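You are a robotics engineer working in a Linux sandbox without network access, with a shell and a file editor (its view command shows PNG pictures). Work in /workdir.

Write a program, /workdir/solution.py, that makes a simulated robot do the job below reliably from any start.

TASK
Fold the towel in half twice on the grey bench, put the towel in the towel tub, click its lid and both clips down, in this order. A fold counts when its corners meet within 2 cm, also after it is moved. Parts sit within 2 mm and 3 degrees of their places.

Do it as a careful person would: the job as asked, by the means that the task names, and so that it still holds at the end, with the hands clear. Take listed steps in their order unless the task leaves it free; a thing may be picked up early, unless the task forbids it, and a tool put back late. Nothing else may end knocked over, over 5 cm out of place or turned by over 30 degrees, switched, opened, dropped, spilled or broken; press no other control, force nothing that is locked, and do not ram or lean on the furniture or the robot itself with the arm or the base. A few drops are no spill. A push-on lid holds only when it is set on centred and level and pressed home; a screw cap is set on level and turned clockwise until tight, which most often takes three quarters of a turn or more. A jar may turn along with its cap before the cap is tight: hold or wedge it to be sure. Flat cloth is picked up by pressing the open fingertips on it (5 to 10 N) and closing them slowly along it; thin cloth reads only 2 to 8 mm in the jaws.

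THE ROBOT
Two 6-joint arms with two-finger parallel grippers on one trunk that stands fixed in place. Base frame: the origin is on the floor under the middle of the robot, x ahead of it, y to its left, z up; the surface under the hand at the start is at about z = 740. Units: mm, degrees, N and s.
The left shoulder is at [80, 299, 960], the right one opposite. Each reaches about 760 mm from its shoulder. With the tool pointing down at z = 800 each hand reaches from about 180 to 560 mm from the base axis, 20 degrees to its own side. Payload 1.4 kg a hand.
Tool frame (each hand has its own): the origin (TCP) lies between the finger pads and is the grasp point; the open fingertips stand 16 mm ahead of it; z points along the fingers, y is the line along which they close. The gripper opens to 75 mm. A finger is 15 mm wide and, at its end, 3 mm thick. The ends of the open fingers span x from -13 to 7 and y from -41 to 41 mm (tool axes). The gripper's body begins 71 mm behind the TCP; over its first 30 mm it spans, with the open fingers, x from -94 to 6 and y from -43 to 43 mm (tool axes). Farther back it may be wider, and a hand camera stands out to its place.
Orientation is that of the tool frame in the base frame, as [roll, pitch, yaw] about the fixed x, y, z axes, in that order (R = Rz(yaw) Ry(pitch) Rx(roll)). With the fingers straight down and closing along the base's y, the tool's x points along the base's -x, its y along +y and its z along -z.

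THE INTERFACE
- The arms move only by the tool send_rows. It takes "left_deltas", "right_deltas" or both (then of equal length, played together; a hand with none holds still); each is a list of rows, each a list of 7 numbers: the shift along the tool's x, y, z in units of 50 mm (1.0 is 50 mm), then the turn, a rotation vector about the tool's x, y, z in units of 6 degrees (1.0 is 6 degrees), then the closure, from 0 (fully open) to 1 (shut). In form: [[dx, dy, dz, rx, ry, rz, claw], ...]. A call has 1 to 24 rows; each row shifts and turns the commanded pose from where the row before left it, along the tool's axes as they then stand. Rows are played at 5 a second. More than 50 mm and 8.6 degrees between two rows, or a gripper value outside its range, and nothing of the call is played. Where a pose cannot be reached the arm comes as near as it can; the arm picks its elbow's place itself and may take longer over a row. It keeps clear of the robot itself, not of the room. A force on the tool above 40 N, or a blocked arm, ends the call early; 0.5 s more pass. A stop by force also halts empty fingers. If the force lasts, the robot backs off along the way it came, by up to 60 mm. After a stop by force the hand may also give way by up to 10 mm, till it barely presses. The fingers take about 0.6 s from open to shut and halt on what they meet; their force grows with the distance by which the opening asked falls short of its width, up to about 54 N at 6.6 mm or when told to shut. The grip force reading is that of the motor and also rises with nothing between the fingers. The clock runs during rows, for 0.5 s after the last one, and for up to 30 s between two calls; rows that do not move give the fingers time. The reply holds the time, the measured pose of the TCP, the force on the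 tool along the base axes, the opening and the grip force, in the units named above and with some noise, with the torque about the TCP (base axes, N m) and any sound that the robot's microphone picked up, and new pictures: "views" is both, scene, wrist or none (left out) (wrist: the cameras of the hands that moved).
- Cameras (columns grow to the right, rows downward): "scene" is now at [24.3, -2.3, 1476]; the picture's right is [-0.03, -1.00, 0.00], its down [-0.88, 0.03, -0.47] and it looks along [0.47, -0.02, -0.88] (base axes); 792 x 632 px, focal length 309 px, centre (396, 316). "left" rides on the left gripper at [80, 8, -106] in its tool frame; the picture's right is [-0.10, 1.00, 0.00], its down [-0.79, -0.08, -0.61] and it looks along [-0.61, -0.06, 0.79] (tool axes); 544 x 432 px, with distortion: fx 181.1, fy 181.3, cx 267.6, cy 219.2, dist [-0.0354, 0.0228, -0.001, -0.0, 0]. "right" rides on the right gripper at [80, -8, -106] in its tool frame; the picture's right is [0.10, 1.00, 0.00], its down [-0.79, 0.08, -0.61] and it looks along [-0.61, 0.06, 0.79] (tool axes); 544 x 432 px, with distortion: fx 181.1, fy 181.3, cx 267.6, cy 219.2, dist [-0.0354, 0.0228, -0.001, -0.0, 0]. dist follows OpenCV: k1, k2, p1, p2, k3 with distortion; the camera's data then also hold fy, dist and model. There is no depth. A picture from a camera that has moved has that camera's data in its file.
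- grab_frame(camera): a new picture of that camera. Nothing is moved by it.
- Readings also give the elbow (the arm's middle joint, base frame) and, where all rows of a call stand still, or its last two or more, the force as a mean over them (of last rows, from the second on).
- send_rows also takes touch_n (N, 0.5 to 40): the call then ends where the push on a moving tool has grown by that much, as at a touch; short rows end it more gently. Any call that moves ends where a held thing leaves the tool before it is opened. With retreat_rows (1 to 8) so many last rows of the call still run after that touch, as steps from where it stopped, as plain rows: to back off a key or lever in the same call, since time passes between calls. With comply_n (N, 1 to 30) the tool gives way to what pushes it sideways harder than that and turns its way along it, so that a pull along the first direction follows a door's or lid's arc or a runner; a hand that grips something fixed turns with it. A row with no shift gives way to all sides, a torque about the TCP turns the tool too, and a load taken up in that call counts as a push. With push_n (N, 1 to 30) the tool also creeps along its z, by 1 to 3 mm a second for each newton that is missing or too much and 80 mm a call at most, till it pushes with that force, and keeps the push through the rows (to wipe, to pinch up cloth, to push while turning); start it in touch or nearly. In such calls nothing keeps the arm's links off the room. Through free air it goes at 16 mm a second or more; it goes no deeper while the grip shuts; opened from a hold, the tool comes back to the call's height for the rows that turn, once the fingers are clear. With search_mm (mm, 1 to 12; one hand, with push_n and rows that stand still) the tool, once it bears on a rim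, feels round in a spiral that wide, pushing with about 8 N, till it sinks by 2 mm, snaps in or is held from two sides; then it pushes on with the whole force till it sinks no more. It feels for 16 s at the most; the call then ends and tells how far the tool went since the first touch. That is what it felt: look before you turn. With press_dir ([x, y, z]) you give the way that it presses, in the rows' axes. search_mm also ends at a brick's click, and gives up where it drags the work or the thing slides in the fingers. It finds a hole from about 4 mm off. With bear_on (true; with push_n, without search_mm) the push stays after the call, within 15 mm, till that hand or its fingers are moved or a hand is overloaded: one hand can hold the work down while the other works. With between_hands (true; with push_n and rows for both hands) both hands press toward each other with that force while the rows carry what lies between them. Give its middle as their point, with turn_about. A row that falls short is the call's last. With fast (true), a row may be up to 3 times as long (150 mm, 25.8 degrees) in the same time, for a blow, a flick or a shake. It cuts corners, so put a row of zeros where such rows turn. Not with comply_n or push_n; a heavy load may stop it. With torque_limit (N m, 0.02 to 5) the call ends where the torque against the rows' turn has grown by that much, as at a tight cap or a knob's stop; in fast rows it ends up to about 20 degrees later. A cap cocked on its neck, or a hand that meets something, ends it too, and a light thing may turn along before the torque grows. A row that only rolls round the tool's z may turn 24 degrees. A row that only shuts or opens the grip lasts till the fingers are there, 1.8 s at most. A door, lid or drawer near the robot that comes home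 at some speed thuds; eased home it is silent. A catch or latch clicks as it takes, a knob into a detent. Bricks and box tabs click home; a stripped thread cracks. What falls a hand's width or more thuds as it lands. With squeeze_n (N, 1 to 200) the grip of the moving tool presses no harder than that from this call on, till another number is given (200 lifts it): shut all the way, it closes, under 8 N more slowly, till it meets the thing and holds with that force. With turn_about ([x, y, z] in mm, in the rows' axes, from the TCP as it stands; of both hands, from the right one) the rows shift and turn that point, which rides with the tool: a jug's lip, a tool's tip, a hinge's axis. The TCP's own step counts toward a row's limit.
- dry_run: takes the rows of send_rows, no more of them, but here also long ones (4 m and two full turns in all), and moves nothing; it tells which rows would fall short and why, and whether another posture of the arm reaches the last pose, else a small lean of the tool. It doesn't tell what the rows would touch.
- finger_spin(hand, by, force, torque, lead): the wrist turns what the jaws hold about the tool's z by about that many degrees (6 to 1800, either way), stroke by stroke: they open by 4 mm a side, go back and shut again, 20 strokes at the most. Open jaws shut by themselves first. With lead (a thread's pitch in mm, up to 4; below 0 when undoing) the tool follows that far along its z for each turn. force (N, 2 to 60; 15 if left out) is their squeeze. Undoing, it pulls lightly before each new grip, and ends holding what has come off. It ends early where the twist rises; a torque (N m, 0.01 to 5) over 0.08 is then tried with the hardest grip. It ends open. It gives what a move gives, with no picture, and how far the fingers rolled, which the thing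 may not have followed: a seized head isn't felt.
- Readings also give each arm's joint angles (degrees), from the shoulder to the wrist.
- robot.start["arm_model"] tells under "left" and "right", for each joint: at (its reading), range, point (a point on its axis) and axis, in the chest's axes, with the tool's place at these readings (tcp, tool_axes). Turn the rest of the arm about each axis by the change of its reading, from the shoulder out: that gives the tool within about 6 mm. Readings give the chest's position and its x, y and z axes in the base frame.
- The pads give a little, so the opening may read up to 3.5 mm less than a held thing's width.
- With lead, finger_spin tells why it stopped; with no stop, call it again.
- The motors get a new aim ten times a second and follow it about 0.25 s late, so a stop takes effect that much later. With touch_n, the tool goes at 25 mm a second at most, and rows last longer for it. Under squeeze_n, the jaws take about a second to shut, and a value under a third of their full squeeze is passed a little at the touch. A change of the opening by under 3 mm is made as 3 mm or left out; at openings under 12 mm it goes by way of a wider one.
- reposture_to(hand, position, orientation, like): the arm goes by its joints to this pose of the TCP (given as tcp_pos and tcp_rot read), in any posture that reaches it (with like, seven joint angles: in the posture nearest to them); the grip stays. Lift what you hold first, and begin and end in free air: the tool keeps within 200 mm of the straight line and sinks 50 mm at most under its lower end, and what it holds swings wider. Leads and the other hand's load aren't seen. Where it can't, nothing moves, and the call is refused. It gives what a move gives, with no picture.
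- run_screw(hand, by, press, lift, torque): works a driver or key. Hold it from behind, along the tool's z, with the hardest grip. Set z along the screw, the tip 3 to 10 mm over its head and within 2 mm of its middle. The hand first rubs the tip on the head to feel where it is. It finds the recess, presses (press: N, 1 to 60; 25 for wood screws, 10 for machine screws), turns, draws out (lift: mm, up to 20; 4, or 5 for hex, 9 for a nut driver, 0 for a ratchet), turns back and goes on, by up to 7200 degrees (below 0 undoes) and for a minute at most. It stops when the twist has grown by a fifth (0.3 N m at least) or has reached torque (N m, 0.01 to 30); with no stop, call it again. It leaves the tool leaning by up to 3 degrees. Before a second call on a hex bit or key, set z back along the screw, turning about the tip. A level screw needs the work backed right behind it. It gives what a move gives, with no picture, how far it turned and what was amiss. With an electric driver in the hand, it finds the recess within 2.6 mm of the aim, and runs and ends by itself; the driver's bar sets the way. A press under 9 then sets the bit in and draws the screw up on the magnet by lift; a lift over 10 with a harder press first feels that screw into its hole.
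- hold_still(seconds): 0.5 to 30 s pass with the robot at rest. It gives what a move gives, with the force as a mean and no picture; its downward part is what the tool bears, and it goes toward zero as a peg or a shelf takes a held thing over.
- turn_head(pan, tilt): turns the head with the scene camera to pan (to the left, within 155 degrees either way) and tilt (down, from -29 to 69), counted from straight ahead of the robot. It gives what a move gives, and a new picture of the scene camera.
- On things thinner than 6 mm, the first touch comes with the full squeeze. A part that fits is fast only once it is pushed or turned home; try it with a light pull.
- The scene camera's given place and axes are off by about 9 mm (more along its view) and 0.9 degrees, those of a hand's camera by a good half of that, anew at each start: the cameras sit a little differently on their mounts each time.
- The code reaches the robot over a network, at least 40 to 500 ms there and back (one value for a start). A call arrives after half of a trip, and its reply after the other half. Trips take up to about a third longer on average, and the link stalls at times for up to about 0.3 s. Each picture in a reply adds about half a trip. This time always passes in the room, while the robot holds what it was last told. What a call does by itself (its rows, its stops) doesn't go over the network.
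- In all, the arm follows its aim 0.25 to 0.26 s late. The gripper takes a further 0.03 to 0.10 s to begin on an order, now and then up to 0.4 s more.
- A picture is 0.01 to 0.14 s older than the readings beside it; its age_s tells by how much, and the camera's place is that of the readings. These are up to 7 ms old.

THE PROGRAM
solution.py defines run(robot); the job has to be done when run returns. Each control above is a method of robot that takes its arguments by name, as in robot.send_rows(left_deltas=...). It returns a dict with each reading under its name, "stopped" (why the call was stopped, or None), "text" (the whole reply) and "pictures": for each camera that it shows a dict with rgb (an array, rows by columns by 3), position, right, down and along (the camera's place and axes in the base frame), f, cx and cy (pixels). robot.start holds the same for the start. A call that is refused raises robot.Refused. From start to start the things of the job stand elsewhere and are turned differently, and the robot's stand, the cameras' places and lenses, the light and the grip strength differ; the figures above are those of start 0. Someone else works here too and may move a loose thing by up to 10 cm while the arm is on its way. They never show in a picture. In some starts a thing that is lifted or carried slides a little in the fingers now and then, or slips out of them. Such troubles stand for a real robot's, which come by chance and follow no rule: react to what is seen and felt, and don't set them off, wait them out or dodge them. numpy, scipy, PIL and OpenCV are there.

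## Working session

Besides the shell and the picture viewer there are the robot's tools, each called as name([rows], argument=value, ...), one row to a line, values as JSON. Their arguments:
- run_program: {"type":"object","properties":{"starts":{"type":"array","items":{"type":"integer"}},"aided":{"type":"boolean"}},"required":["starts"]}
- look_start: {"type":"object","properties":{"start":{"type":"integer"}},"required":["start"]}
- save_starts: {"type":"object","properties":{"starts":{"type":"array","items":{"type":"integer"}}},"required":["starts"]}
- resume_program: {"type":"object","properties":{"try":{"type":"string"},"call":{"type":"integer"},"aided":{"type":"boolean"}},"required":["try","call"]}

Start 0 reads:
t: 0.0
left_tcp_pos: [344.8, 278.8, 965.9]
left_tcp_rot: [179.7, 0.0, -179.9]
left_wrist_force: [0.1, 0.2, 0.3]
left_wrist_torque: [-0.04, 0.02, 0.01]
left_opening: 75.0
left_grip_force: 0.1
left_joint angles: [3.8, 12.6, 0.0, 93.8, 73.6, 90.3, 3.9]
left_elbow: [137.0, 295.1, 1217.9]
right_tcp_pos: [269.9, -44.6, 995.6]
right_tcp_rot: [-179.8, 0.1, -180.0]
right_wrist_force: [-1.1, 0.5, 0.0]
right_wrist_torque: [0.01, 0.01, 0.02]
right_opening: 75.0
right_grip_force: 0.0
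right_joint angles: [45.3, 19.8, 0.0, 77.7, 82.5, 90.2, 45.2]
right_elbow: [137.0, -222.0, 1208.1]
chest position: [-0.0, 0.1, 960.0]
chest axes: [[1.0, 0.0, 0.0], [0.0, 1.0, 0.0], [0.0, 0.0, 1.0]]
head pan, tilt: [-1.9, 62.0]
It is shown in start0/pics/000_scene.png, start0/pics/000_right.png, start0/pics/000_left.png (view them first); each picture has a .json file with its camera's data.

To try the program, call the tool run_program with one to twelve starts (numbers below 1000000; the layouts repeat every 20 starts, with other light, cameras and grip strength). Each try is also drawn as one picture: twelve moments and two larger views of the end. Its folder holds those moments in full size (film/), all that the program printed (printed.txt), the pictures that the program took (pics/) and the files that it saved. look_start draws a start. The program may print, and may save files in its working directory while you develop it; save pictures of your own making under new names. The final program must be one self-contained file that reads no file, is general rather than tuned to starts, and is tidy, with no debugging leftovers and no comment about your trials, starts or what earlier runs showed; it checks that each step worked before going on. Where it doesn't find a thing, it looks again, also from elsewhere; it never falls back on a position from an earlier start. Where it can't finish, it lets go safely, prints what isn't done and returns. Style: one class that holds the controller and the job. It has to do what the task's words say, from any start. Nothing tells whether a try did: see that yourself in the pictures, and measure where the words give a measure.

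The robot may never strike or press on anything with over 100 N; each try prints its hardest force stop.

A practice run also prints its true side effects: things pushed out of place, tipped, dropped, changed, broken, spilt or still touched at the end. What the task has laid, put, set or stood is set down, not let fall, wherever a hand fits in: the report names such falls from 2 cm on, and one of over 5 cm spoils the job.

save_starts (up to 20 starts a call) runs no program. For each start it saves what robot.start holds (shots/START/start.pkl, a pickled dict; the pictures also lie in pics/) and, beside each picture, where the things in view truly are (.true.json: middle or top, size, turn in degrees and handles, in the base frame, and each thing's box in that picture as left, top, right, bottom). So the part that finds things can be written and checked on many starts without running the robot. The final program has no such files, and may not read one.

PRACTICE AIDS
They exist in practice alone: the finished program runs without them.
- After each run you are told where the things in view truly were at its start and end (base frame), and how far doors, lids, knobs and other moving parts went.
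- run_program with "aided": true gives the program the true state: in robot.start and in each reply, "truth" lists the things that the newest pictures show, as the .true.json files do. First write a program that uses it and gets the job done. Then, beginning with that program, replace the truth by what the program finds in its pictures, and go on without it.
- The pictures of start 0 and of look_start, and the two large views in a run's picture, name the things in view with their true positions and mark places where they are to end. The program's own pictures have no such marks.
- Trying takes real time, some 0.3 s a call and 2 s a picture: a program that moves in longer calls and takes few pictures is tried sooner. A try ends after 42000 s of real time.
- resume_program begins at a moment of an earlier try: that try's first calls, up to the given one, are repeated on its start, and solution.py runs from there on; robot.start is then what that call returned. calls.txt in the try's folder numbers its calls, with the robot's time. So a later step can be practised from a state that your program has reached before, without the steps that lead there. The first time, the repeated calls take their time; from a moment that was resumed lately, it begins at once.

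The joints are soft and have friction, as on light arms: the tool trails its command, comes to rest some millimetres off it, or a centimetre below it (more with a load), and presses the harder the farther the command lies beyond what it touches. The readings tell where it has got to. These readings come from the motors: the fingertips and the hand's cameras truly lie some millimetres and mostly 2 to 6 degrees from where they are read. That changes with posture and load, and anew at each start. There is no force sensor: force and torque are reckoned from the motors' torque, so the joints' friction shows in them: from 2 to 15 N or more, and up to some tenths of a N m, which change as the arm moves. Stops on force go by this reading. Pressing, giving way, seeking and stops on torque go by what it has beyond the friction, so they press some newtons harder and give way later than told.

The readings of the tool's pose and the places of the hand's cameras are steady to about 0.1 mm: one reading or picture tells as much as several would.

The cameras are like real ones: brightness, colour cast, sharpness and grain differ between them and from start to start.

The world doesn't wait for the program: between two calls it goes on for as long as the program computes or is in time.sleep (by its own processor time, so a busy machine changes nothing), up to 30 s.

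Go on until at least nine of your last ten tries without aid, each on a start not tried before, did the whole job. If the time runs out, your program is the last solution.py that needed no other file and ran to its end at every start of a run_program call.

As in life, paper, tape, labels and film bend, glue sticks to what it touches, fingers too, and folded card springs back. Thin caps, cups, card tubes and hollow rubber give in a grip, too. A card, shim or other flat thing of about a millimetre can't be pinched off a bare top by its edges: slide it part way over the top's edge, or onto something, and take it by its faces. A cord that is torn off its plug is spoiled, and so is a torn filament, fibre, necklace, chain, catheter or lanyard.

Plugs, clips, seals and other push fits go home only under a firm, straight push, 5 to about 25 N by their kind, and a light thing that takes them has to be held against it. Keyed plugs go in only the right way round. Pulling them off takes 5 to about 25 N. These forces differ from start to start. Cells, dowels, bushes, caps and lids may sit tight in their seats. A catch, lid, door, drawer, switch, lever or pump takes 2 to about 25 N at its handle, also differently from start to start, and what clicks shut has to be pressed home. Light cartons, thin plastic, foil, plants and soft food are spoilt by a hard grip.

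```bash
cd /workdir; ls -laR . | head -50; cat start0/pics/*.json; nproc; free -g; python3 -c "import cv2, scipy, numpy; print(cv2.__version__, scipy.__version__, numpy.__version__)"; pip list 2>/dev/null
```

```text
.:
total 16
drwxr-xr-x  4 agent agent 4096 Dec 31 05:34 .
drwxr-xr-x 22 root  root  4096 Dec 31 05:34 ..
drwxr-xr-x  2 agent agent 4096 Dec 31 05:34 pics
drwxr-xr-x  3 agent agent 4096 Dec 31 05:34 start0

./pics:
total 8
drwxr-xr-x 2 agent agent 4096 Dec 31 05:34 .
drwxr-xr-x 4 agent agent 4096 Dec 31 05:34 ..

./start0:
total 12
drwxr-xr-x 3 agent agent 4096 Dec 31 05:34 .
drwxr-xr-x 4 agent agent 4096 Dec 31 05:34 ..
drwxr-xr-x 2 agent agent 4096 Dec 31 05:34 pics

./start0/pics:
total 1224
drwxr-xr-x 2 agent agent   4096 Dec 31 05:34 .
drwxr-xr-x 3 agent agent   4096 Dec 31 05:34 ..
-rw-r--r-- 1 agent agent    273 Jan  1  1970 000_left.json
-rw-r--r-- 1 agent agent 249472 Jan  1  1970 000_left.png
-rw-r--r-- 1 agent agent    269 Jan  1  1970 000_right.json
-rw-r--r-- 1 agent agent 273965 Jan  1  1970 000_right.png
-rw-r--r-- 1 agent agent    195 Jan  1  1970 000_scene.json
-rw-r--r-- 1 agent agent 707551 Jan  1  1970 000_scene.png
{"position": [265.6, 286.1, 1071.3], "right": [0.0971, 0.9952, 0.0033], "down": [0.7873, -0.0788, 0.6116], "along": [0.6089, -0.0568, -0.7911], "f": 181.1, "cx": 267.6, "cy": 219.2, "fy": 181.3, "dist": [-0.0354, 0.0228, -0.001, -0.0, 0], "model": "radial", "age_s": 0.094}{"position": [189.6, -52.4, 1101.9], "right": [-0.0969, 0.9953, -0.0043], "down": [0.7861, 0.0792, 0.613], "along": [0.6105, 0.056, -0.79], "f": 181.1, "cx": 267.6, "cy": 219.2, "fy": 181.3, "dist": [-0.0354, 0.0228, -0.001, -0.0, 0], "model": "radial", "age_s": 0.067}{"position": [24.3, -2.3, 1476.0], "right": [-0.0327, -0.9995, 0.0], "down": [-0.8823, 0.0289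, -0.4698], "along": [0.4696, -0.0154, -0.8828], "f": 308.7, "cx": 396.0, "cy": 316.0, "age_s": 0.066}2
               total        used        free      shared  buff/cache   available
Mem:               3           0           3           0           0           3
Swap:              0           0           0
4.12.0 1.16.1 2.3.5
```

View /workdir/start0/pics/000_scene.png

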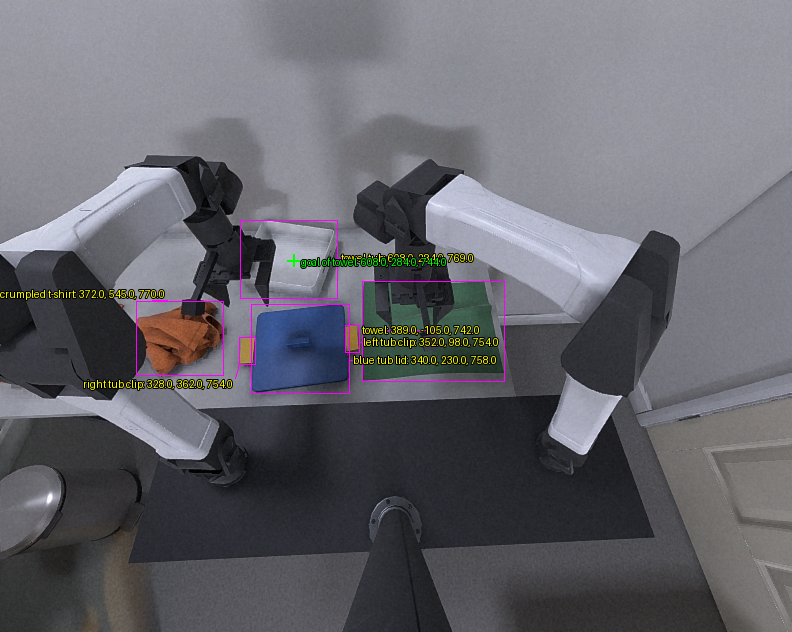

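View /workdir/start0/pics/000_right.png

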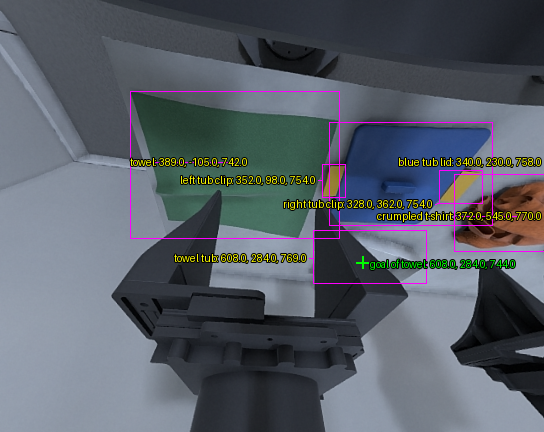

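View /workdir/start0/pics/000_left.png

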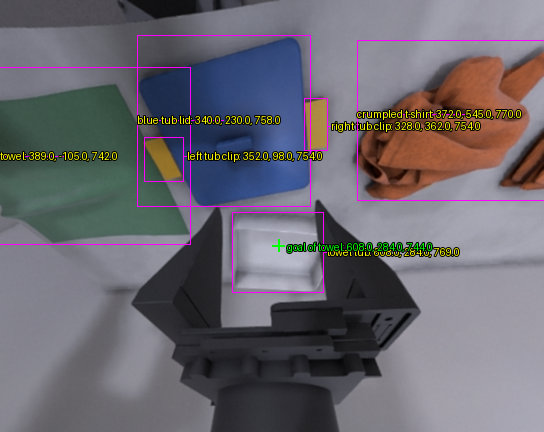

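save_starts(starts=[0,1,2,3,4,5,6,7,8,9,10,11,12,13,14,15,16,17,18,19])

```text
shots/0: start.pkl, pics/000_scene.true.json, pics/000_right.true.json, pics/000_left.true.json
shots/1: start.pkl, pics/000_scene.true.json, pics/000_right.true.json, pics/000_left.true.json
shots/2: start.pkl, pics/000_scene.true.json, pics/000_right.true.json, pics/000_left.true.json
shots/3: start.pkl, pics/000_scene.true.json, pics/000_right.true.json, pics/000_left.true.json
shots/4: start.pkl, pics/000_scene.true.json, pics/000_right.true.json, pics/000_left.true.json
shots/5: start.pkl, pics/000_scene.true.json, pics/000_right.true.json, pics/000_left.true.json
shots/6: start.pkl, pics/000_scene.true.json, pics/000_right.true.json, pics/000_left.true.json
shots/7: start.pkl, pics/000_scene.true.json, pics/000_right.true.json, pics/000_left.true.json
shots/8: start.pkl, pics/000_scene.true.json, pics/000_right.true.json, pics/000_left.true.json
shots/9: start.pkl, pics/000_scene.true.json, pics/000_right.true.json, pics/000_left.true.json
shots/10: start.pkl, pics/000_scene.true.json, pics/000_right.true.json, pics/000_left.true.json
shots/11: start.pkl, pics/000_scene.true.json, pics/000_right.true.json, pics/000_left.true.json
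shots/12: start.pkl, pics/000_scene.true.json, pics/000_right.true.json, pics/000_left.true.json
shots/13: start.pkl, pics/000_scene.true.json, pics/000_right.true.json, pics/000_left.true.json
shots/14: start.pkl, pics/000_scene.true.json, pics/000_right.true.json, pics/000_left.true.json
shots/15: start.pkl, pics/000_scene.true.json, pics/000_right.true.json, pics/000_left.true.json
shots/16: start.pkl, pics/000_scene.true.json, pics/000_right.true.json, pics/000_left.true.json
shots/17: start.pkl, pics/000_scene.true.json, pics/000_right.true.json, pics/000_left.true.json
shots/18: start.pkl, pics/000_scene.true.json, pics/000_right.true.json, pics/000_left.true.json
shots/19: start.pkl, pics/000_scene.true.json, pics/000_right.true.json, pics/000_left.true.json
```

look_start(start=1)

```text
t: 0.0
left_tcp_pos: [279.6, 183.9, 1014.4]
left_tcp_rot: [179.9, 0.1, -179.9]
left_wrist_force: [-0.6, -1.1, 0.4]
left_wrist_torque: [0.01, 0.0, 0.04]
left_opening: 75.0
left_grip_force: 0.1
left_joint angles: [23.8, 3.8, 0.0, 92.9, 83.3, 90.2, 23.9]
left_elbow: [93.9, 284.9, 1223.1]
right_tcp_pos: [271.1, -29.3, 966.0]
right_tcp_rot: [179.9, -0.1, -179.9]
right_wrist_force: [-0.6, -0.5, 1.1]
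right_wrist_torque: [-0.02, 0.01, 0.0]
right_opening: 75.0
right_grip_force: 0.1
right_joint angles: [46.7, 22.2, 0.0, 81.2, 76.6, 89.9, 46.6]
right_elbow: [142.2, -212.9, 1204.0]
chest position: [0.0, -0.1, 960.1]
chest axes: [[1.0, 0.0, 0.0], [0.0, 1.0, 0.0], [0.0, 0.0, 1.0]]
head pan, tilt: [10.0, 61.9]
pictures: runs/002_start1/pics/000_scene.png, runs/002_start1/pics/000_right.png, runs/002_start1/pics/000_left.png
```

```bash
cd /workdir; cat shots/0/pics/000_scene.true.json; echo; python3 -c "
import pickle
d=pickle.load(open('shots/0/start.pkl','rb'))
for k,v in d.items():
    if k=='pictures':
        for c,p in v.items(): print(c,{a:(b if a!='rgb' else b.shape) for a,b in p.items()})
    else: print(k,repr(v))
"; ls shots/0/pics
```

```text
{"time_s": 0.0, "things": [{"name": "towel", "centre": [389.0, -105.0, 742.0], "corners": [[538.0, 70.0, 741.0], [243.0, 71.0, 741.0], [247.0, -282.0, 743.0], [527.0, -281.0, 741.0]], "top_z": 764.0, "own_corners": [[247.0, -282.0, 743.0], [527.0, -281.0, 741.0], [538.0, 70.0, 741.0], [243.0, 71.0, 741.0]], "lies_open": 0.95, "box": [362, 281, 504, 381]}, {"name": "grey bench", "top": [469.0, 350.0, 740.0], "size": [1280.0, 540.0], "yaw": -90.0}, {"name": "towel tub", "top": [608.0, 284.0, 744.0], "size": [220.0, 204.0], "yaw": -103.0}, {"name": "towel tub", "centre": [608.0, 284.0, 769.0], "size": [226.0, 210.0, 58.0], "yaw": -103.0, "tilt": 0, "foot_top_z": [740.0, 798.0], "box": [240, 220, 337, 298]}, {"name": "blue tub lid", "centre": [340.0, 230.0, 758.0], "size": [234.0, 218.0, 37.0], "yaw": 95.0, "tilt": 0, "foot_top_z": [740.0, 777.0], "box": [251, 304, 349, 393]}, {"name": "right tub clip", "centre": [328.0, 362.0, 754.0], "handles": [[326.0, 374.0, 756.0]], "moves": "turns", "axis": [1.0, 0.09, 0.0], "pivot": [329.0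, 348.0, 750.0], "now": 99.8, "shut_open": [0.0, 100.0], "box": [239, 337, 255, 364]}, {"name": "left tub clip", "centre": [352.0, 98.0, 754.0], "handles": [[353.0, 85.0, 756.0]], "moves": "turns", "axis": [-1.0, -0.09, 0.0], "pivot": [351.0, 111.0, 750.0], "now": 99.8, "shut_open": [0.0, 100.0], "box": [345, 325, 359, 352]}, {"name": "crumpled t-shirt", "centre": [372.0, 545.0, 770.0], "corners": [[373.0, 645.0, 749.0], [279.0, 640.0, 755.0], [362.0, 439.0, 753.0], [485.0, 508.0, 746.0]], "top_z": 828.0, "own_corners": [[295.0, 565.0, 742.0], [361.0, 516.0, 744.0], [360.0, 459.0, 741.0], [317.0, 634.0, 741.0]], "lies_open": 0.18, "neck": [471.0, 520.0, 749.0], "box": [136, 301, 223, 375]}]}
stopped None
text 't: 0.0\nleft_tcp_pos: [344.8, 278.8, 965.9]\nleft_tcp_rot: [179.7, 0.0, -179.9]\nleft_wrist_force: [0.1, 0.2, 0.3]\nleft_wrist_torque: [-0.04, 0.02, 0.01]\nleft_opening: 75.0\nleft_grip_force: 0.1\nleft_joint angles: [3.8, 12.6, 0.0, 93.8, 73.6, 90.3, 3.9]\nleft_elbow: [137.0, 295.1, 1217.9]\nright_tcp_pos: [269.9, -44.6, 995.6]\nright_tcp_rot: [-179.8, 0.1, -180.0]\nright_wrist_force: [-1.1, 0.5, 0.0]\nright_wrist_torque: [0.01, 0.01, 0.02]\nright_opening: 75.0\nright_grip_force: 0.0\nright_joint angles: [45.3, 19.8, 0.0, 77.7, 82.5, 90.2, 45.2]\nright_elbow: [137.0, -222.0, 1208.1]\nchest position: [-0.0, 0.1, 960.0]\nchest axes: [[1.0, 0.0, 0.0], [0.0, 1.0, 0.0], [0.0, 0.0, 1.0]]\nhead pan, tilt: [-1.9, 62.0]'
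t 0.0
left_tcp_pos [344.8, 278.8, 965.9]
left_tcp_rot [179.7, 0.0, -179.9]
left_wrist_force [0.1, 0.2, 0.3]
left_wrist_torque [-0.04, 0.02, 0.01]
left_opening 75.0
left_grip_force 0.1
left_joint angles [3.8, 12.6, 0.0, 93.8, 73.6, 90.3, 3.9]
left_elbow [137.0, 295.1, 1217.9]
right_tcp_pos [269.9, -44.6, 995.6]
right_tcp_rot [-179.8, 0.1, -180.0]
right_wrist_force [-1.1, 0.5, 0.0]
right_wrist_torque [0.01, 0.01, 0.02]
right_opening 75.0
right_grip_force 0.0
right_joint angles [45.3, 19.8, 0.0, 77.7, 82.5, 90.2, 45.2]
right_elbow [137.0, -222.0, 1208.1]
chest position [-0.0, 0.1, 960.0]
chest axes [[1.0, 0.0, 0.0], [0.0, 1.0, 0.0], [0.0, 0.0, 1.0]]
head pan, tilt [-1.9, 62.0]
scene {'position': array([  24.3,   -2.3, 1476. ]), 'right': array([-0.0327, -0.9995,  0.    ]), 'down': array([-0.8823,  0.0289, -0.4698]), 'along': array([ 0.4696, -0.0154, -0.8828]), 'f': 308.7, 'cx': 396.0, 'cy': 316.0, 'age_s': 0.066, 'rgb': (632, 792, 3)}
right {'position': array([ 189.6,  -52.4, 1101.9]), 'right': array([-0.0969,  0.9953, -0.0043]), 'down': array([0.7861, 0.0792, 0.613 ]), 'along': array([ 0.6105,  0.056 , -0.79  ]), 'f': 181.1, 'cx': 267.6, 'cy': 219.2, 'fy': 181.3, 'dist': array([-0.0354,  0.0228, -0.001 , -0.    ,  0.    ]), 'model': 'radial', 'age_s': 0.067, 'rgb': (432, 544, 3)}
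left {'position': array([ 265.6,  286.1, 1071.3]), 'right': array([0.0971, 0.9952, 0.0033]), 'down': array([ 0.7873, -0.0788,  0.6116]), 'along': array([ 0.6089, -0.0568, -0.7911]), 'f': 181.1, 'cx': 267.6, 'cy': 219.2, 'fy': 181.3, 'dist': array([-0.0354,  0.0228, -0.001 , -0.    ,  0.    ]), 'model': 'radial', 'age_s': 0.094, 'rgb': (432, 544, 3)}
arm_model {'left': {'at': [3.81, 12.58, 0.0, 93.81, 73.62, 90.27, 3.88], 'range': [[-148.0, 173.0], [-88.0, 118.0], [0.0, 0.0], [2.0, 175.0], [-88.0, 88.0], [2.0, 178.0], [-118.0, 118.0]], 'point': [[60.0, 300.0, -40.9], [80.0, 298.6, 0.0], [80.0, 298.6, 0.0], [137.3, 294.8, 257.7], [388.7, 278.1, 246.1], [428.1, 275.5, 172.1], [388.7, 278.2, 136.8]], 'axis': [[0.0, 0.0, -1.0], [0.0665, 0.9978, 0.0], [0.0, 0.0, 0.0], [0.0665, 0.9978, 0.0], [0.0665, 0.9978, 0.0], [0.9978, -0.0665, -0.0001], [-0.0002, -0.0047, 1.0]], 'slides': [False, False, False, False, False, False, False], 'tcp': [344.8, 278.8, 5.8], 'tool_axes': [[-1.0, -0.0012, -0.0002], [-0.0012, 1.0, 0.0047], [0.0002, 0.0047, -1.0]]}, 'right': {'at': [45.26, 19.82, 0.0, 77.68, 82.53, 90.19, 45.24], 'range': [[-148.0, 173.0], [-88.0, 118.0], [0.0, 0.0], [2.0, 175.0], [-88.0, 88.0], [2.0, 178.0], [-118.0, 118.0]], 'point': [[60.0, -300.0, -40.9], [74.1, -285.8, 0.0], [74.1, -285.8, 0.0], [137.1, -222.2, 248.4], [313.5, -44.1, 275.9], [341.3, -16.1, 201.8], [313.6, -44.2, 166.6]], 'axis': [[0.0, 0.0, 1.0], [-0.7104, 0.7038, 0.0], [0.0, 0.0, 0.0], [-0.7104, 0.7038, 0.0], [-0.7104, 0.7038, 0.0], [-0.7038, -0.7104, 0.0005], [0.002, -0.0027, -1.0]], 'slides': [False, False, False, False, False, False, False], 'tcp': [269.8, -44.6, 35.5], 'tool_axes': [[-1.0, -0.0004, -0.002], [-0.0004, 1.0, -0.0027], [0.002, -0.0027, -1.0]]}}
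000_left.json
000_left.png
000_left.true.json
000_right.json
000_right.png
000_right.true.json
000_scene.json
000_scene.png
000_scene.true.json
```

View /workdir/runs/002_start1/pics/000_scene.png

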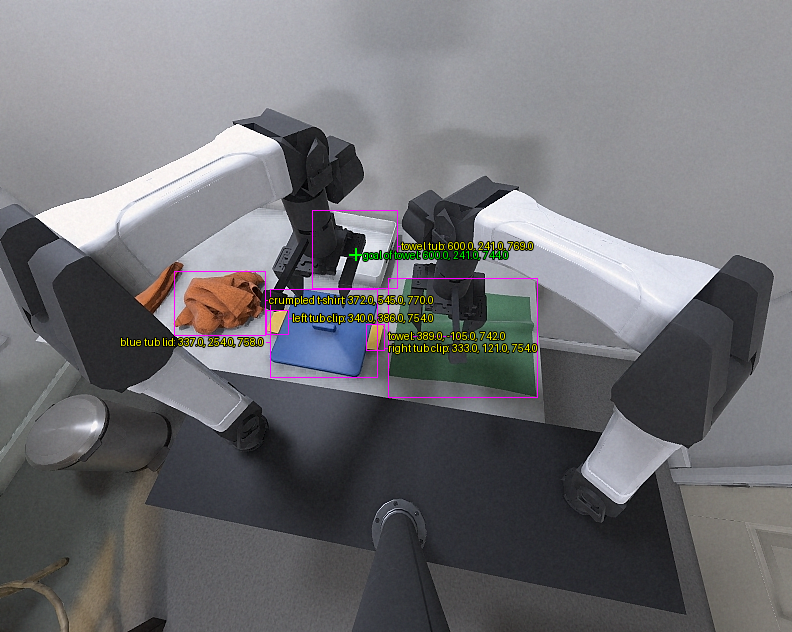

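```bash
cd /workdir; cat > tab.py <<'E'
import json,pickle,sys
for s in range(20):
    th={}
    for c in ['scene','left','right']:
        for t in json.load(open(f'shots/{s}/pics/000_{c}.true.json'))['things']:
            th[(t['name'],'top' in t)]=t
    d=pickle.load(open(f'shots/{s}/start.pkl','rb'))
    print('==',s,d['left_tcp_pos'],d['right_tcp_pos'],d['head pan, tilt'],d['chest position'],d['pictures']['scene']['f'],d['pictures']['left']['f'],d['pictures']['scene']['position'])
    for (n,top),t in th.items():
        if n=='towel': print('  towel',t['centre'],t['own_corners'],t['top_z'],t['lies_open'])
        elif 'clip' in n: print('  ',n,t['pivot'],t['now'])
        elif n=='towel tub' and top: pass
        else: print('  ',n,t.get('centre',t.get('top')),t.get('size'),t.get('yaw'))
E
python3 tab.py
python3 -c "
from PIL import Image
for k in range(2):
    W=Image.new('RGB',(1600,1500))
    for i in range(10):
        s=k*10+i
        im=Image.open(f'shots/{s}/pics/000_scene.png').crop((60,100,594,475))
        W.paste(im,((i%3)*534,(i//3)*375))
    W.save(f'pics/all{k}.png')
"
```

```text
== 0 [344.8, 278.8, 965.9] [269.9, -44.6, 995.6] [-1.9, 62.0] [-0.0, 0.1, 960.0] 308.7 181.1 [  24.3   -2.3 1476. ]
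  towel [389.0, -105.0, 742.0] [[247.0, -282.0, 743.0], [527.0, -281.0, 741.0], [538.0, 70.0, 741.0], [243.0, 71.0, 741.0]] 764.0 0.95
   grey bench [469.0, 350.0, 740.0] [1280.0, 540.0] -90.0
   towel tub [608.0, 284.0, 769.0] [226.0, 210.0, 58.0] -103.0
   blue tub lid [340.0, 230.0, 758.0] [234.0, 218.0, 37.0] 95.0
   right tub clip [329.0, 348.0, 750.0] 99.8
   left tub clip [351.0, 111.0, 750.0] 99.8
   crumpled t-shirt [372.0, 545.0, 770.0] None None
== 1 [279.6, 183.9, 1014.4] [271.1, -29.3, 966.0] [10.0, 61.9] [0.0, -0.1, 960.1] 300.4 181.1 [  23.5   12.1 1476.1]
  towel [389.0, -105.0, 742.0] [[247.0, -282.0, 743.0], [527.0, -281.0, 741.0], [538.0, 70.0, 741.0], [243.0, 71.0, 741.0]] 764.0 0.95
   grey bench [469.0, 350.0, 740.0] [1280.0, 540.0] -90.0
   towel tub [600.0, 241.0, 769.0] [226.0, 210.0, 58.0] -95.0
   blue tub lid [337.0, 254.0, 758.0] [234.0, 218.0, 37.0] -92.0
   right tub clip [333.0, 135.0, 750.0] 99.9
   left tub clip [340.0, 373.0, 750.0] 99.9
   crumpled t-shirt [372.0, 545.0, 770.0] None None
== 2 [264.4, 456.2, 993.9] [302.0, -141.6, 966.1] [-10.4, 62.8] [-0.1, 0.1, 960.0] 336.1 181.1 [  22.2  -12.5 1475. ]
  towel [339.0, -205.0, 742.0] [[197.0, -382.0, 743.0], [477.0, -381.0, 741.0], [488.0, -30.0, 741.0], [193.0, -29.0, 741.0]] 764.0 0.95
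   grey bench [419.0, 250.0, 740.0] [1280.0, 540.0] -90.0
   towel tub [569.0, 120.0, 769.0] [226.0, 210.0, 58.0] 92.0
   blue tub lid [284.0, 181.0, 758.0] [234.0, 218.0, 37.0] -87.0
   crumpled t-shirt [322.0, 445.0, 770.0] None None
   left tub clip [278.0, 300.0, 750.0] 99.9
   right tub clip [289.0, 62.0, 750.0] 99.9
   folded orange t-shirt [331.0, 728.0, 750.0] [215.0, 244.0, 21.0] -91.0
== 3 [302.1, 144.0, 1017.5] [254.0, -100.9, 1023.5] [-3.1, 58.6] [0.1, -0.2, 960.1] 397.2 181.1 [  28.8   -4.1 1480.3]
  towel [463.0, -212.0, 742.0] [[319.0, -388.0, 743.0], [600.0, -389.0, 741.0], [613.0, -38.0, 741.0], [318.0, -35.0, 741.0]] 764.0 0.95
   grey bench [519.0, 250.0, 740.0] [1280.0, 540.0] -90.0
   towel tub [652.0, 154.0, 769.0] [226.0, 210.0, 58.0] 69.0
   blue tub lid [389.0, 155.0, 758.0] [234.0, 218.0, 37.0] -90.0
   right tub clip [389.0, 36.0, 750.0] 99.9
   left tub clip [389.0, 274.0, 750.0] 99.9
   crumpled t-shirt [422.0, 445.0, 770.0] None None
== 4 [252.7, 474.7, 1015.1] [311.1, -120.1, 990.0] [-1.0, 61.4] [-0.0, 0.1, 959.9] 374.3 181.1 [ 2.5200e+01 -1.3000e+00  1.4768e+03]
  towel [389.0, -155.0, 742.0] [[247.0, -332.0, 743.0], [527.0, -331.0, 741.0], [538.0, 20.0, 741.0], [243.0, 21.0, 741.0]] 764.0 0.95
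   grey bench [469.0, 300.0, 740.0] [1280.0, 540.0] -90.0
   towel tub [599.0, 161.0, 769.0] [226.0, 210.0, 58.0] 96.0
   blue tub lid [336.0, 170.0, 758.0] [234.0, 218.0, 37.0] -86.0
   crumpled t-shirt [372.0, 495.0, 770.0] None None
   right tub clip [344.0, 52.0, 750.0] 99.9
   left tub clip [329.0, 289.0, 750.0] 99.9
   folded orange t-shirt [381.0, 778.0, 750.0] [215.0, 244.0, 21.0] -91.0
== 5 [197.3, 521.1, 966.0] [272.8, -3.4, 965.9] [12.5, 59.0] [0.2, 0.0, 960.0] 409.0 181.1 [  26.6   16.1 1479.7]
  towel [407.0, -41.0, 742.0] [[253.0, -208.0, 743.0], [532.0, -227.0, 741.0], [568.0, 123.0, 741.0], [273.0, 145.0, 741.0]] 764.0 0.94
   grey bench [519.0, 400.0, 740.0] [1280.0, 540.0] -90.0
   towel tub [672.0, 378.0, 769.0] [226.0, 210.0, 58.0] -8.0
   blue tub lid [380.0, 329.0, 758.0] [234.0, 218.0, 37.0] -95.0
   left tub clip [390.0, 447.0, 750.0] 99.9
   right tub clip [371.0, 210.0, 750.0] 99.9
   crumpled t-shirt [422.0, 595.0, 770.0] None None
== 6 [295.9, 154.6, 1013.8] [264.4, -68.3, 966.1] [-3.6, 61.2] [-0.0, -0.1, 959.7] 330.5 181.1 [  25.3   -4.5 1477. ]
  towel [389.0, -155.0, 742.0] [[247.0, -332.0, 743.0], [527.0, -331.0, 741.0], [538.0, 20.0, 741.0], [243.0, 21.0, 741.0]] 764.0 0.95
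   grey bench [469.0, 300.0, 740.0] [1280.0, 540.0] -90.0
   towel tub [614.0, 160.0, 769.0] [226.0, 210.0, 58.0] 168.0
   blue tub lid [332.0, 173.0, 758.0] [234.0, 218.0, 37.0] -92.0
   right tub clip [327.0, 54.0, 750.0] 99.9
   left tub clip [337.0, 292.0, 750.0] 99.9
   crumpled t-shirt [372.0, 495.0, 770.0] None None
== 7 [299.6, 146.7, 966.3] [254.0, -97.8, 1017.7] [-2.3, 61.1] [-0.0, 0.2, 960.0] 323.9 181.1 [  25.5   -3.  1477.1]
  towel [389.0, -155.0, 742.0] [[247.0, -332.0, 743.0], [527.0, -331.0, 741.0], [538.0, 20.0, 741.0], [243.0, 21.0, 741.0]] 764.0 0.95
   grey bench [469.0, 300.0, 740.0] [1280.0, 540.0] -90.0
   towel tub [595.0, 138.0, 769.0] [226.0, 210.0, 58.0] -3.0
   blue tub lid [339.0, 156.0, 758.0] [234.0, 218.0, 37.0] -94.0
   right tub clip [332.0, 38.0, 750.0] 99.9
   left tub clip [346.0, 275.0, 750.0] 99.9
   crumpled t-shirt [372.0, 495.0, 770.0] None None
== 8 [233.9, 496.2, 965.5] [265.9, -59.8, 966.1] [3.1, 62.2] [0.1, -0.0, 960.0] 393.3 181.1 [  24.     3.8 1475.8]
  towel [413.0, -111.0, 742.0] [[268.0, -286.0, 743.0], [549.0, -289.0, 741.0], [564.0, 62.0, 741.0], [269.0, 67.0, 741.0]] 764.0 0.94
   grey bench [469.0, 300.0, 740.0] [1280.0, 540.0] -90.0
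   towel tub [602.0, 266.0, 769.0] [226.0, 210.0, 58.0] -3.0
   blue tub lid [335.0, 210.0, 758.0] [234.0, 218.0, 37.0] -97.0
   crumpled t-shirt [372.0, 495.0, 770.0] None None
   right tub clip [320.0, 92.0, 750.0] 99.9
   left tub clip [349.0, 328.0, 750.0] 99.9
   folded orange t-shirt [381.0, 778.0, 750.0] [215.0, 244.0, 21.0] -91.0
== 9 [309.3, 246.8, 965.9] [268.2, -45.5, 965.9] [15.6, 59.4] [-0.0, -0.1, 960.2] 394.7 181.1 [  25.1   19.8 1479.2]
  towel [477.0, -39.0, 742.0] [[327.0, -210.0, 743.0], [607.0, -221.0, 741.0], [634.0, 129.0, 741.0], [339.0, 143.0, 741.0]] 764.0 0.94
   grey bench [519.0, 400.0, 740.0] [1280.0, 540.0] -90.0
   towel tub [657.0, 331.0, 769.0] [226.0, 210.0, 58.0] -100.0
   blue tub lid [384.0, 353.0, 758.0] [234.0, 218.0, 37.0] -88.0
   right tub clip [387.0, 235.0, 750.0] 99.9
   left tub clip [380.0, 472.0, 750.0] 99.9
   crumpled t-shirt [422.0, 595.0, 770.0] None None
== 10 [299.1, 147.5, 966.4] [259.8, -79.9, 1011.0] [-9.7, 64.4] [0.0, -0.3, 960.3] 325.4 181.1 [  20.1  -11.3 1473.1]
  towel [401.0, -167.0, 742.0] [[258.0, -343.0, 743.0], [539.0, -343.0, 741.0], [550.0, 8.0, 741.0], [255.0, 10.0, 741.0]] 764.0 0.93
   grey bench [469.0, 300.0, 740.0] [1280.0, 540.0] -90.0
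   towel tub [584.0, 193.0, 769.0] [226.0, 210.0, 58.0] 93.0
   blue tub lid [340.0, 162.0, 758.0] [234.0, 218.0, 37.0] -87.0
   right tub clip [346.0, 43.0, 750.0] 99.9
   left tub clip [334.0, 281.0, 750.0] 99.9
   crumpled t-shirt [372.0, 495.0, 770.0] None None
== 11 [248.7, 477.7, 966.2] [317.7, -102.3, 965.7] [2.9, 58.8] [-0.0, -0.1, 959.9] 297.8 181.1 [  29.     3.8 1479.3]
  towel [461.0, -158.0, 742.0] [[324.0, -340.0, 743.0], [605.0, -330.0, 741.0], [604.0, 22.0, 741.0], [309.0, 13.0, 741.0]] 764.0 0.94
   grey bench [519.0, 300.0, 740.0] [1280.0, 540.0] -90.0
   towel tub [653.0, 190.0, 769.0] [226.0, 210.0, 58.0] -9.0
   blue tub lid [387.0, 178.0, 758.0] [234.0, 218.0, 37.0] -91.0
   crumpled t-shirt [422.0, 495.0, 770.0] None None
   right tub clip [385.0, 59.0, 750.0] 99.9
   left tub clip [389.0, 297.0, 750.0] 99.9
   folded orange t-shirt [431.0, 778.0, 750.0] [215.0, 244.0, 21.0] -91.0
== 12 [355.7, 318.9, 965.5] [273.0, -21.2, 965.4] [2.7, 62.4] [0.0, 0.1, 960.1] 380.7 181.1 [  23.7    3.3 1475.5]
  towel [360.0, -105.0, 742.0] [[204.0, -270.0, 743.0], [483.0, -292.0, 741.0], [522.0, 57.0, 741.0], [228.0, 82.0, 741.0]] 764.0 0.94
   grey bench [469.0, 350.0, 740.0] [1280.0, 540.0] -90.0
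   towel tub [602.0, 313.0, 769.0] [226.0, 210.0, 58.0] -81.0
   blue tub lid [350.0, 229.0, 758.0] [234.0, 218.0, 37.0] -92.0
   left tub clip [354.0, 348.0, 750.0] 99.9
   right tub clip [345.0, 110.0, 750.0] 99.9
   crumpled t-shirt [372.0, 545.0, 770.0] None None
== 13 [310.9, 241.4, 1004.6] [271.4, -29.7, 965.7] [15.9, 60.5] [-0.1, 0.2, 959.9] 406.9 181.1 [  23.6   19.8 1477.8]
  towel [405.0, -31.0, 742.0] [[252.0, -199.0, 743.0], [532.0, -215.0, 741.0], [564.0, 135.0, 741.0], [270.0, 153.0, 741.0]] 764.0 0.94
   grey bench [519.0, 400.0, 740.0] [1280.0, 540.0] -90.0
   towel tub [643.0, 328.0, 769.0] [226.0, 210.0, 58.0] -7.0
   blue tub lid [387.0, 296.0, 758.0] [234.0, 218.0, 37.0] -92.0
   right tub clip [383.0, 177.0, 750.0] 99.9
   left tub clip [391.0, 415.0, 750.0] 99.9
   crumpled t-shirt [422.0, 595.0, 770.0] None None
== 14 [289.6, 166.6, 1013.6] [266.5, -57.3, 998.0] [-0.1, 58.6] [-0.0, 0.0, 960.2] 343.1 181.1 [ 2.8800e+01 -1.0000e-01  1.4802e+03]
  towel [414.0, -149.0, 742.0] [[266.0, -321.0, 743.0], [546.0, -330.0, 741.0], [569.0, 21.0, 741.0], [274.0, 32.0, 741.0]] 764.0 0.94
   grey bench [519.0, 300.0, 740.0] [1280.0, 540.0] -90.0
   towel tub [643.0, 203.0, 769.0] [226.0, 210.0, 58.0] -171.0
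   blue tub lid [380.0, 209.0, 758.0] [234.0, 218.0, 37.0] -91.0
   right tub clip [378.0, 90.0, 750.0] 99.9
   left tub clip [383.0, 328.0, 750.0] 99.9
   crumpled t-shirt [422.0, 495.0, 770.0] None None
== 15 [277.0, 185.9, 1010.9] [311.6, -119.9, 1000.8] [-6.9, 60.7] [-0.1, 0.2, 959.9] 297.8 181.1 [  25.6   -8.7 1477.5]
  towel [518.0, -155.0, 742.0] [[375.0, -332.0, 743.0], [656.0, -332.0, 741.0], [667.0, 20.0, 741.0], [372.0, 21.0, 741.0]] 764.0 0.94
   grey bench [569.0, 300.0, 740.0] [1280.0, 540.0] -90.0
   towel tub [696.0, 251.0, 769.0] [226.0, 210.0, 58.0] 6.0
   blue tub lid [429.0, 185.0, 758.0] [234.0, 218.0, 37.0] -84.0
   left tub clip [418.0, 303.0, 750.0] 99.9
   right tub clip [441.0, 66.0, 750.0] 99.9
   crumpled t-shirt [472.0, 495.0, 770.0] None None
== 16 [326.0, 220.7, 964.1] [321.7, -85.9, 964.6] [3.2, 61.5] [-0.0, 0.0, 960.1] 392.1 181.1 [  24.9    4.  1476.6]
  towel [395.0, -116.0, 742.0] [[253.0, -294.0, 743.0], [534.0, -292.0, 741.0], [543.0, 59.0, 741.0], [248.0, 59.0, 741.0]] 764.0 0.93
   grey bench [469.0, 350.0, 740.0] [1280.0, 540.0] -90.0
   towel tub [600.0, 267.0, 769.0] [226.0, 210.0, 58.0] -85.0
   blue tub lid [336.0, 231.0, 758.0] [234.0, 218.0, 37.0] 84.0
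   left tub clip [324.0, 113.0, 750.0] 99.8
   right tub clip [349.0, 349.0, 750.0] 99.8
   crumpled t-shirt [372.0, 545.0, 770.0] None None
== 17 [257.8, 470.4, 1020.0] [297.6, -150.8, 1025.9] [-3.6, 59.9] [0.1, -0.1, 960.0] 367.0 181.1 [  27.    -4.6 1478.6]
  towel [428.0, -167.0, 742.0] [[268.0, -328.0, 743.0], [547.0, -357.0, 741.0], [594.0, -9.0, 741.0], [301.0, 23.0, 741.0]] 764.0 0.94
   grey bench [469.0, 250.0, 740.0] [1280.0, 540.0] -90.0
   towel tub [607.0, 186.0, 769.0] [226.0, 210.0, 58.0] -84.0
   blue tub lid [346.0, 156.0, 758.0] [234.0, 218.0, 37.0] -89.0
   crumpled t-shirt [372.0, 445.0, 770.0] None None
   right tub clip [349.0, 37.0, 750.0] 99.9
   left tub clip [343.0, 275.0, 750.0] 99.9
   folded orange t-shirt [381.0, 728.0, 750.0] [215.0, 244.0, 21.0] -91.0
== 18 [292.8, 265.4, 986.2] [271.6, 26.3, 964.1] [21.2, 60.1] [0.0, 0.1, 960.1] 355.5 181.1 [  22.1   26.4 1478.4]
  towel [460.0, -4.0, 742.0] [[305.0, -170.0, 743.0], [585.0, -190.0, 741.0], [621.0, 160.0, 741.0], [327.0, 182.0, 741.0]] 764.0 0.94
   grey bench [519.0, 450.0, 740.0] [1280.0, 540.0] -90.0
   towel tub [646.0, 409.0, 769.0] [226.0, 210.0, 58.0] -101.0
   blue tub lid [390.0, 349.0, 758.0] [234.0, 218.0, 37.0] -89.0
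   right tub clip [392.0, 230.0, 750.0] 99.9
   left tub clip [388.0, 468.0, 750.0] 99.9
== 19 [303.1, 138.0, 966.6] [311.6, -117.8, 966.5] [-6.5, 61.1] [-0.0, 0.2, 960.1] 320.7 181.1 [  25.1   -8.1 1477.1]
  towel [370.0, -190.0, 742.0] [[233.0, -372.0, 743.0], [513.0, -362.0, 741.0], [513.0, -11.0, 741.0], [218.0, -19.0, 741.0]] 764.0 0.94
   grey bench [469.0, 250.0, 740.0] [1280.0, 540.0] -90.0
   towel tub [620.0, 154.0, 769.0] [226.0, 210.0, 58.0] -92.0
   blue tub lid [355.0, 149.0, 758.0] [234.0, 218.0, 37.0] -92.0
   right tub clip [352.0, 31.0, 750.0] 99.9
   left tub clip [359.0, 268.0, 750.0] 99.9
   crumpled t-shirt [372.0, 445.0, 770.0] None None
```

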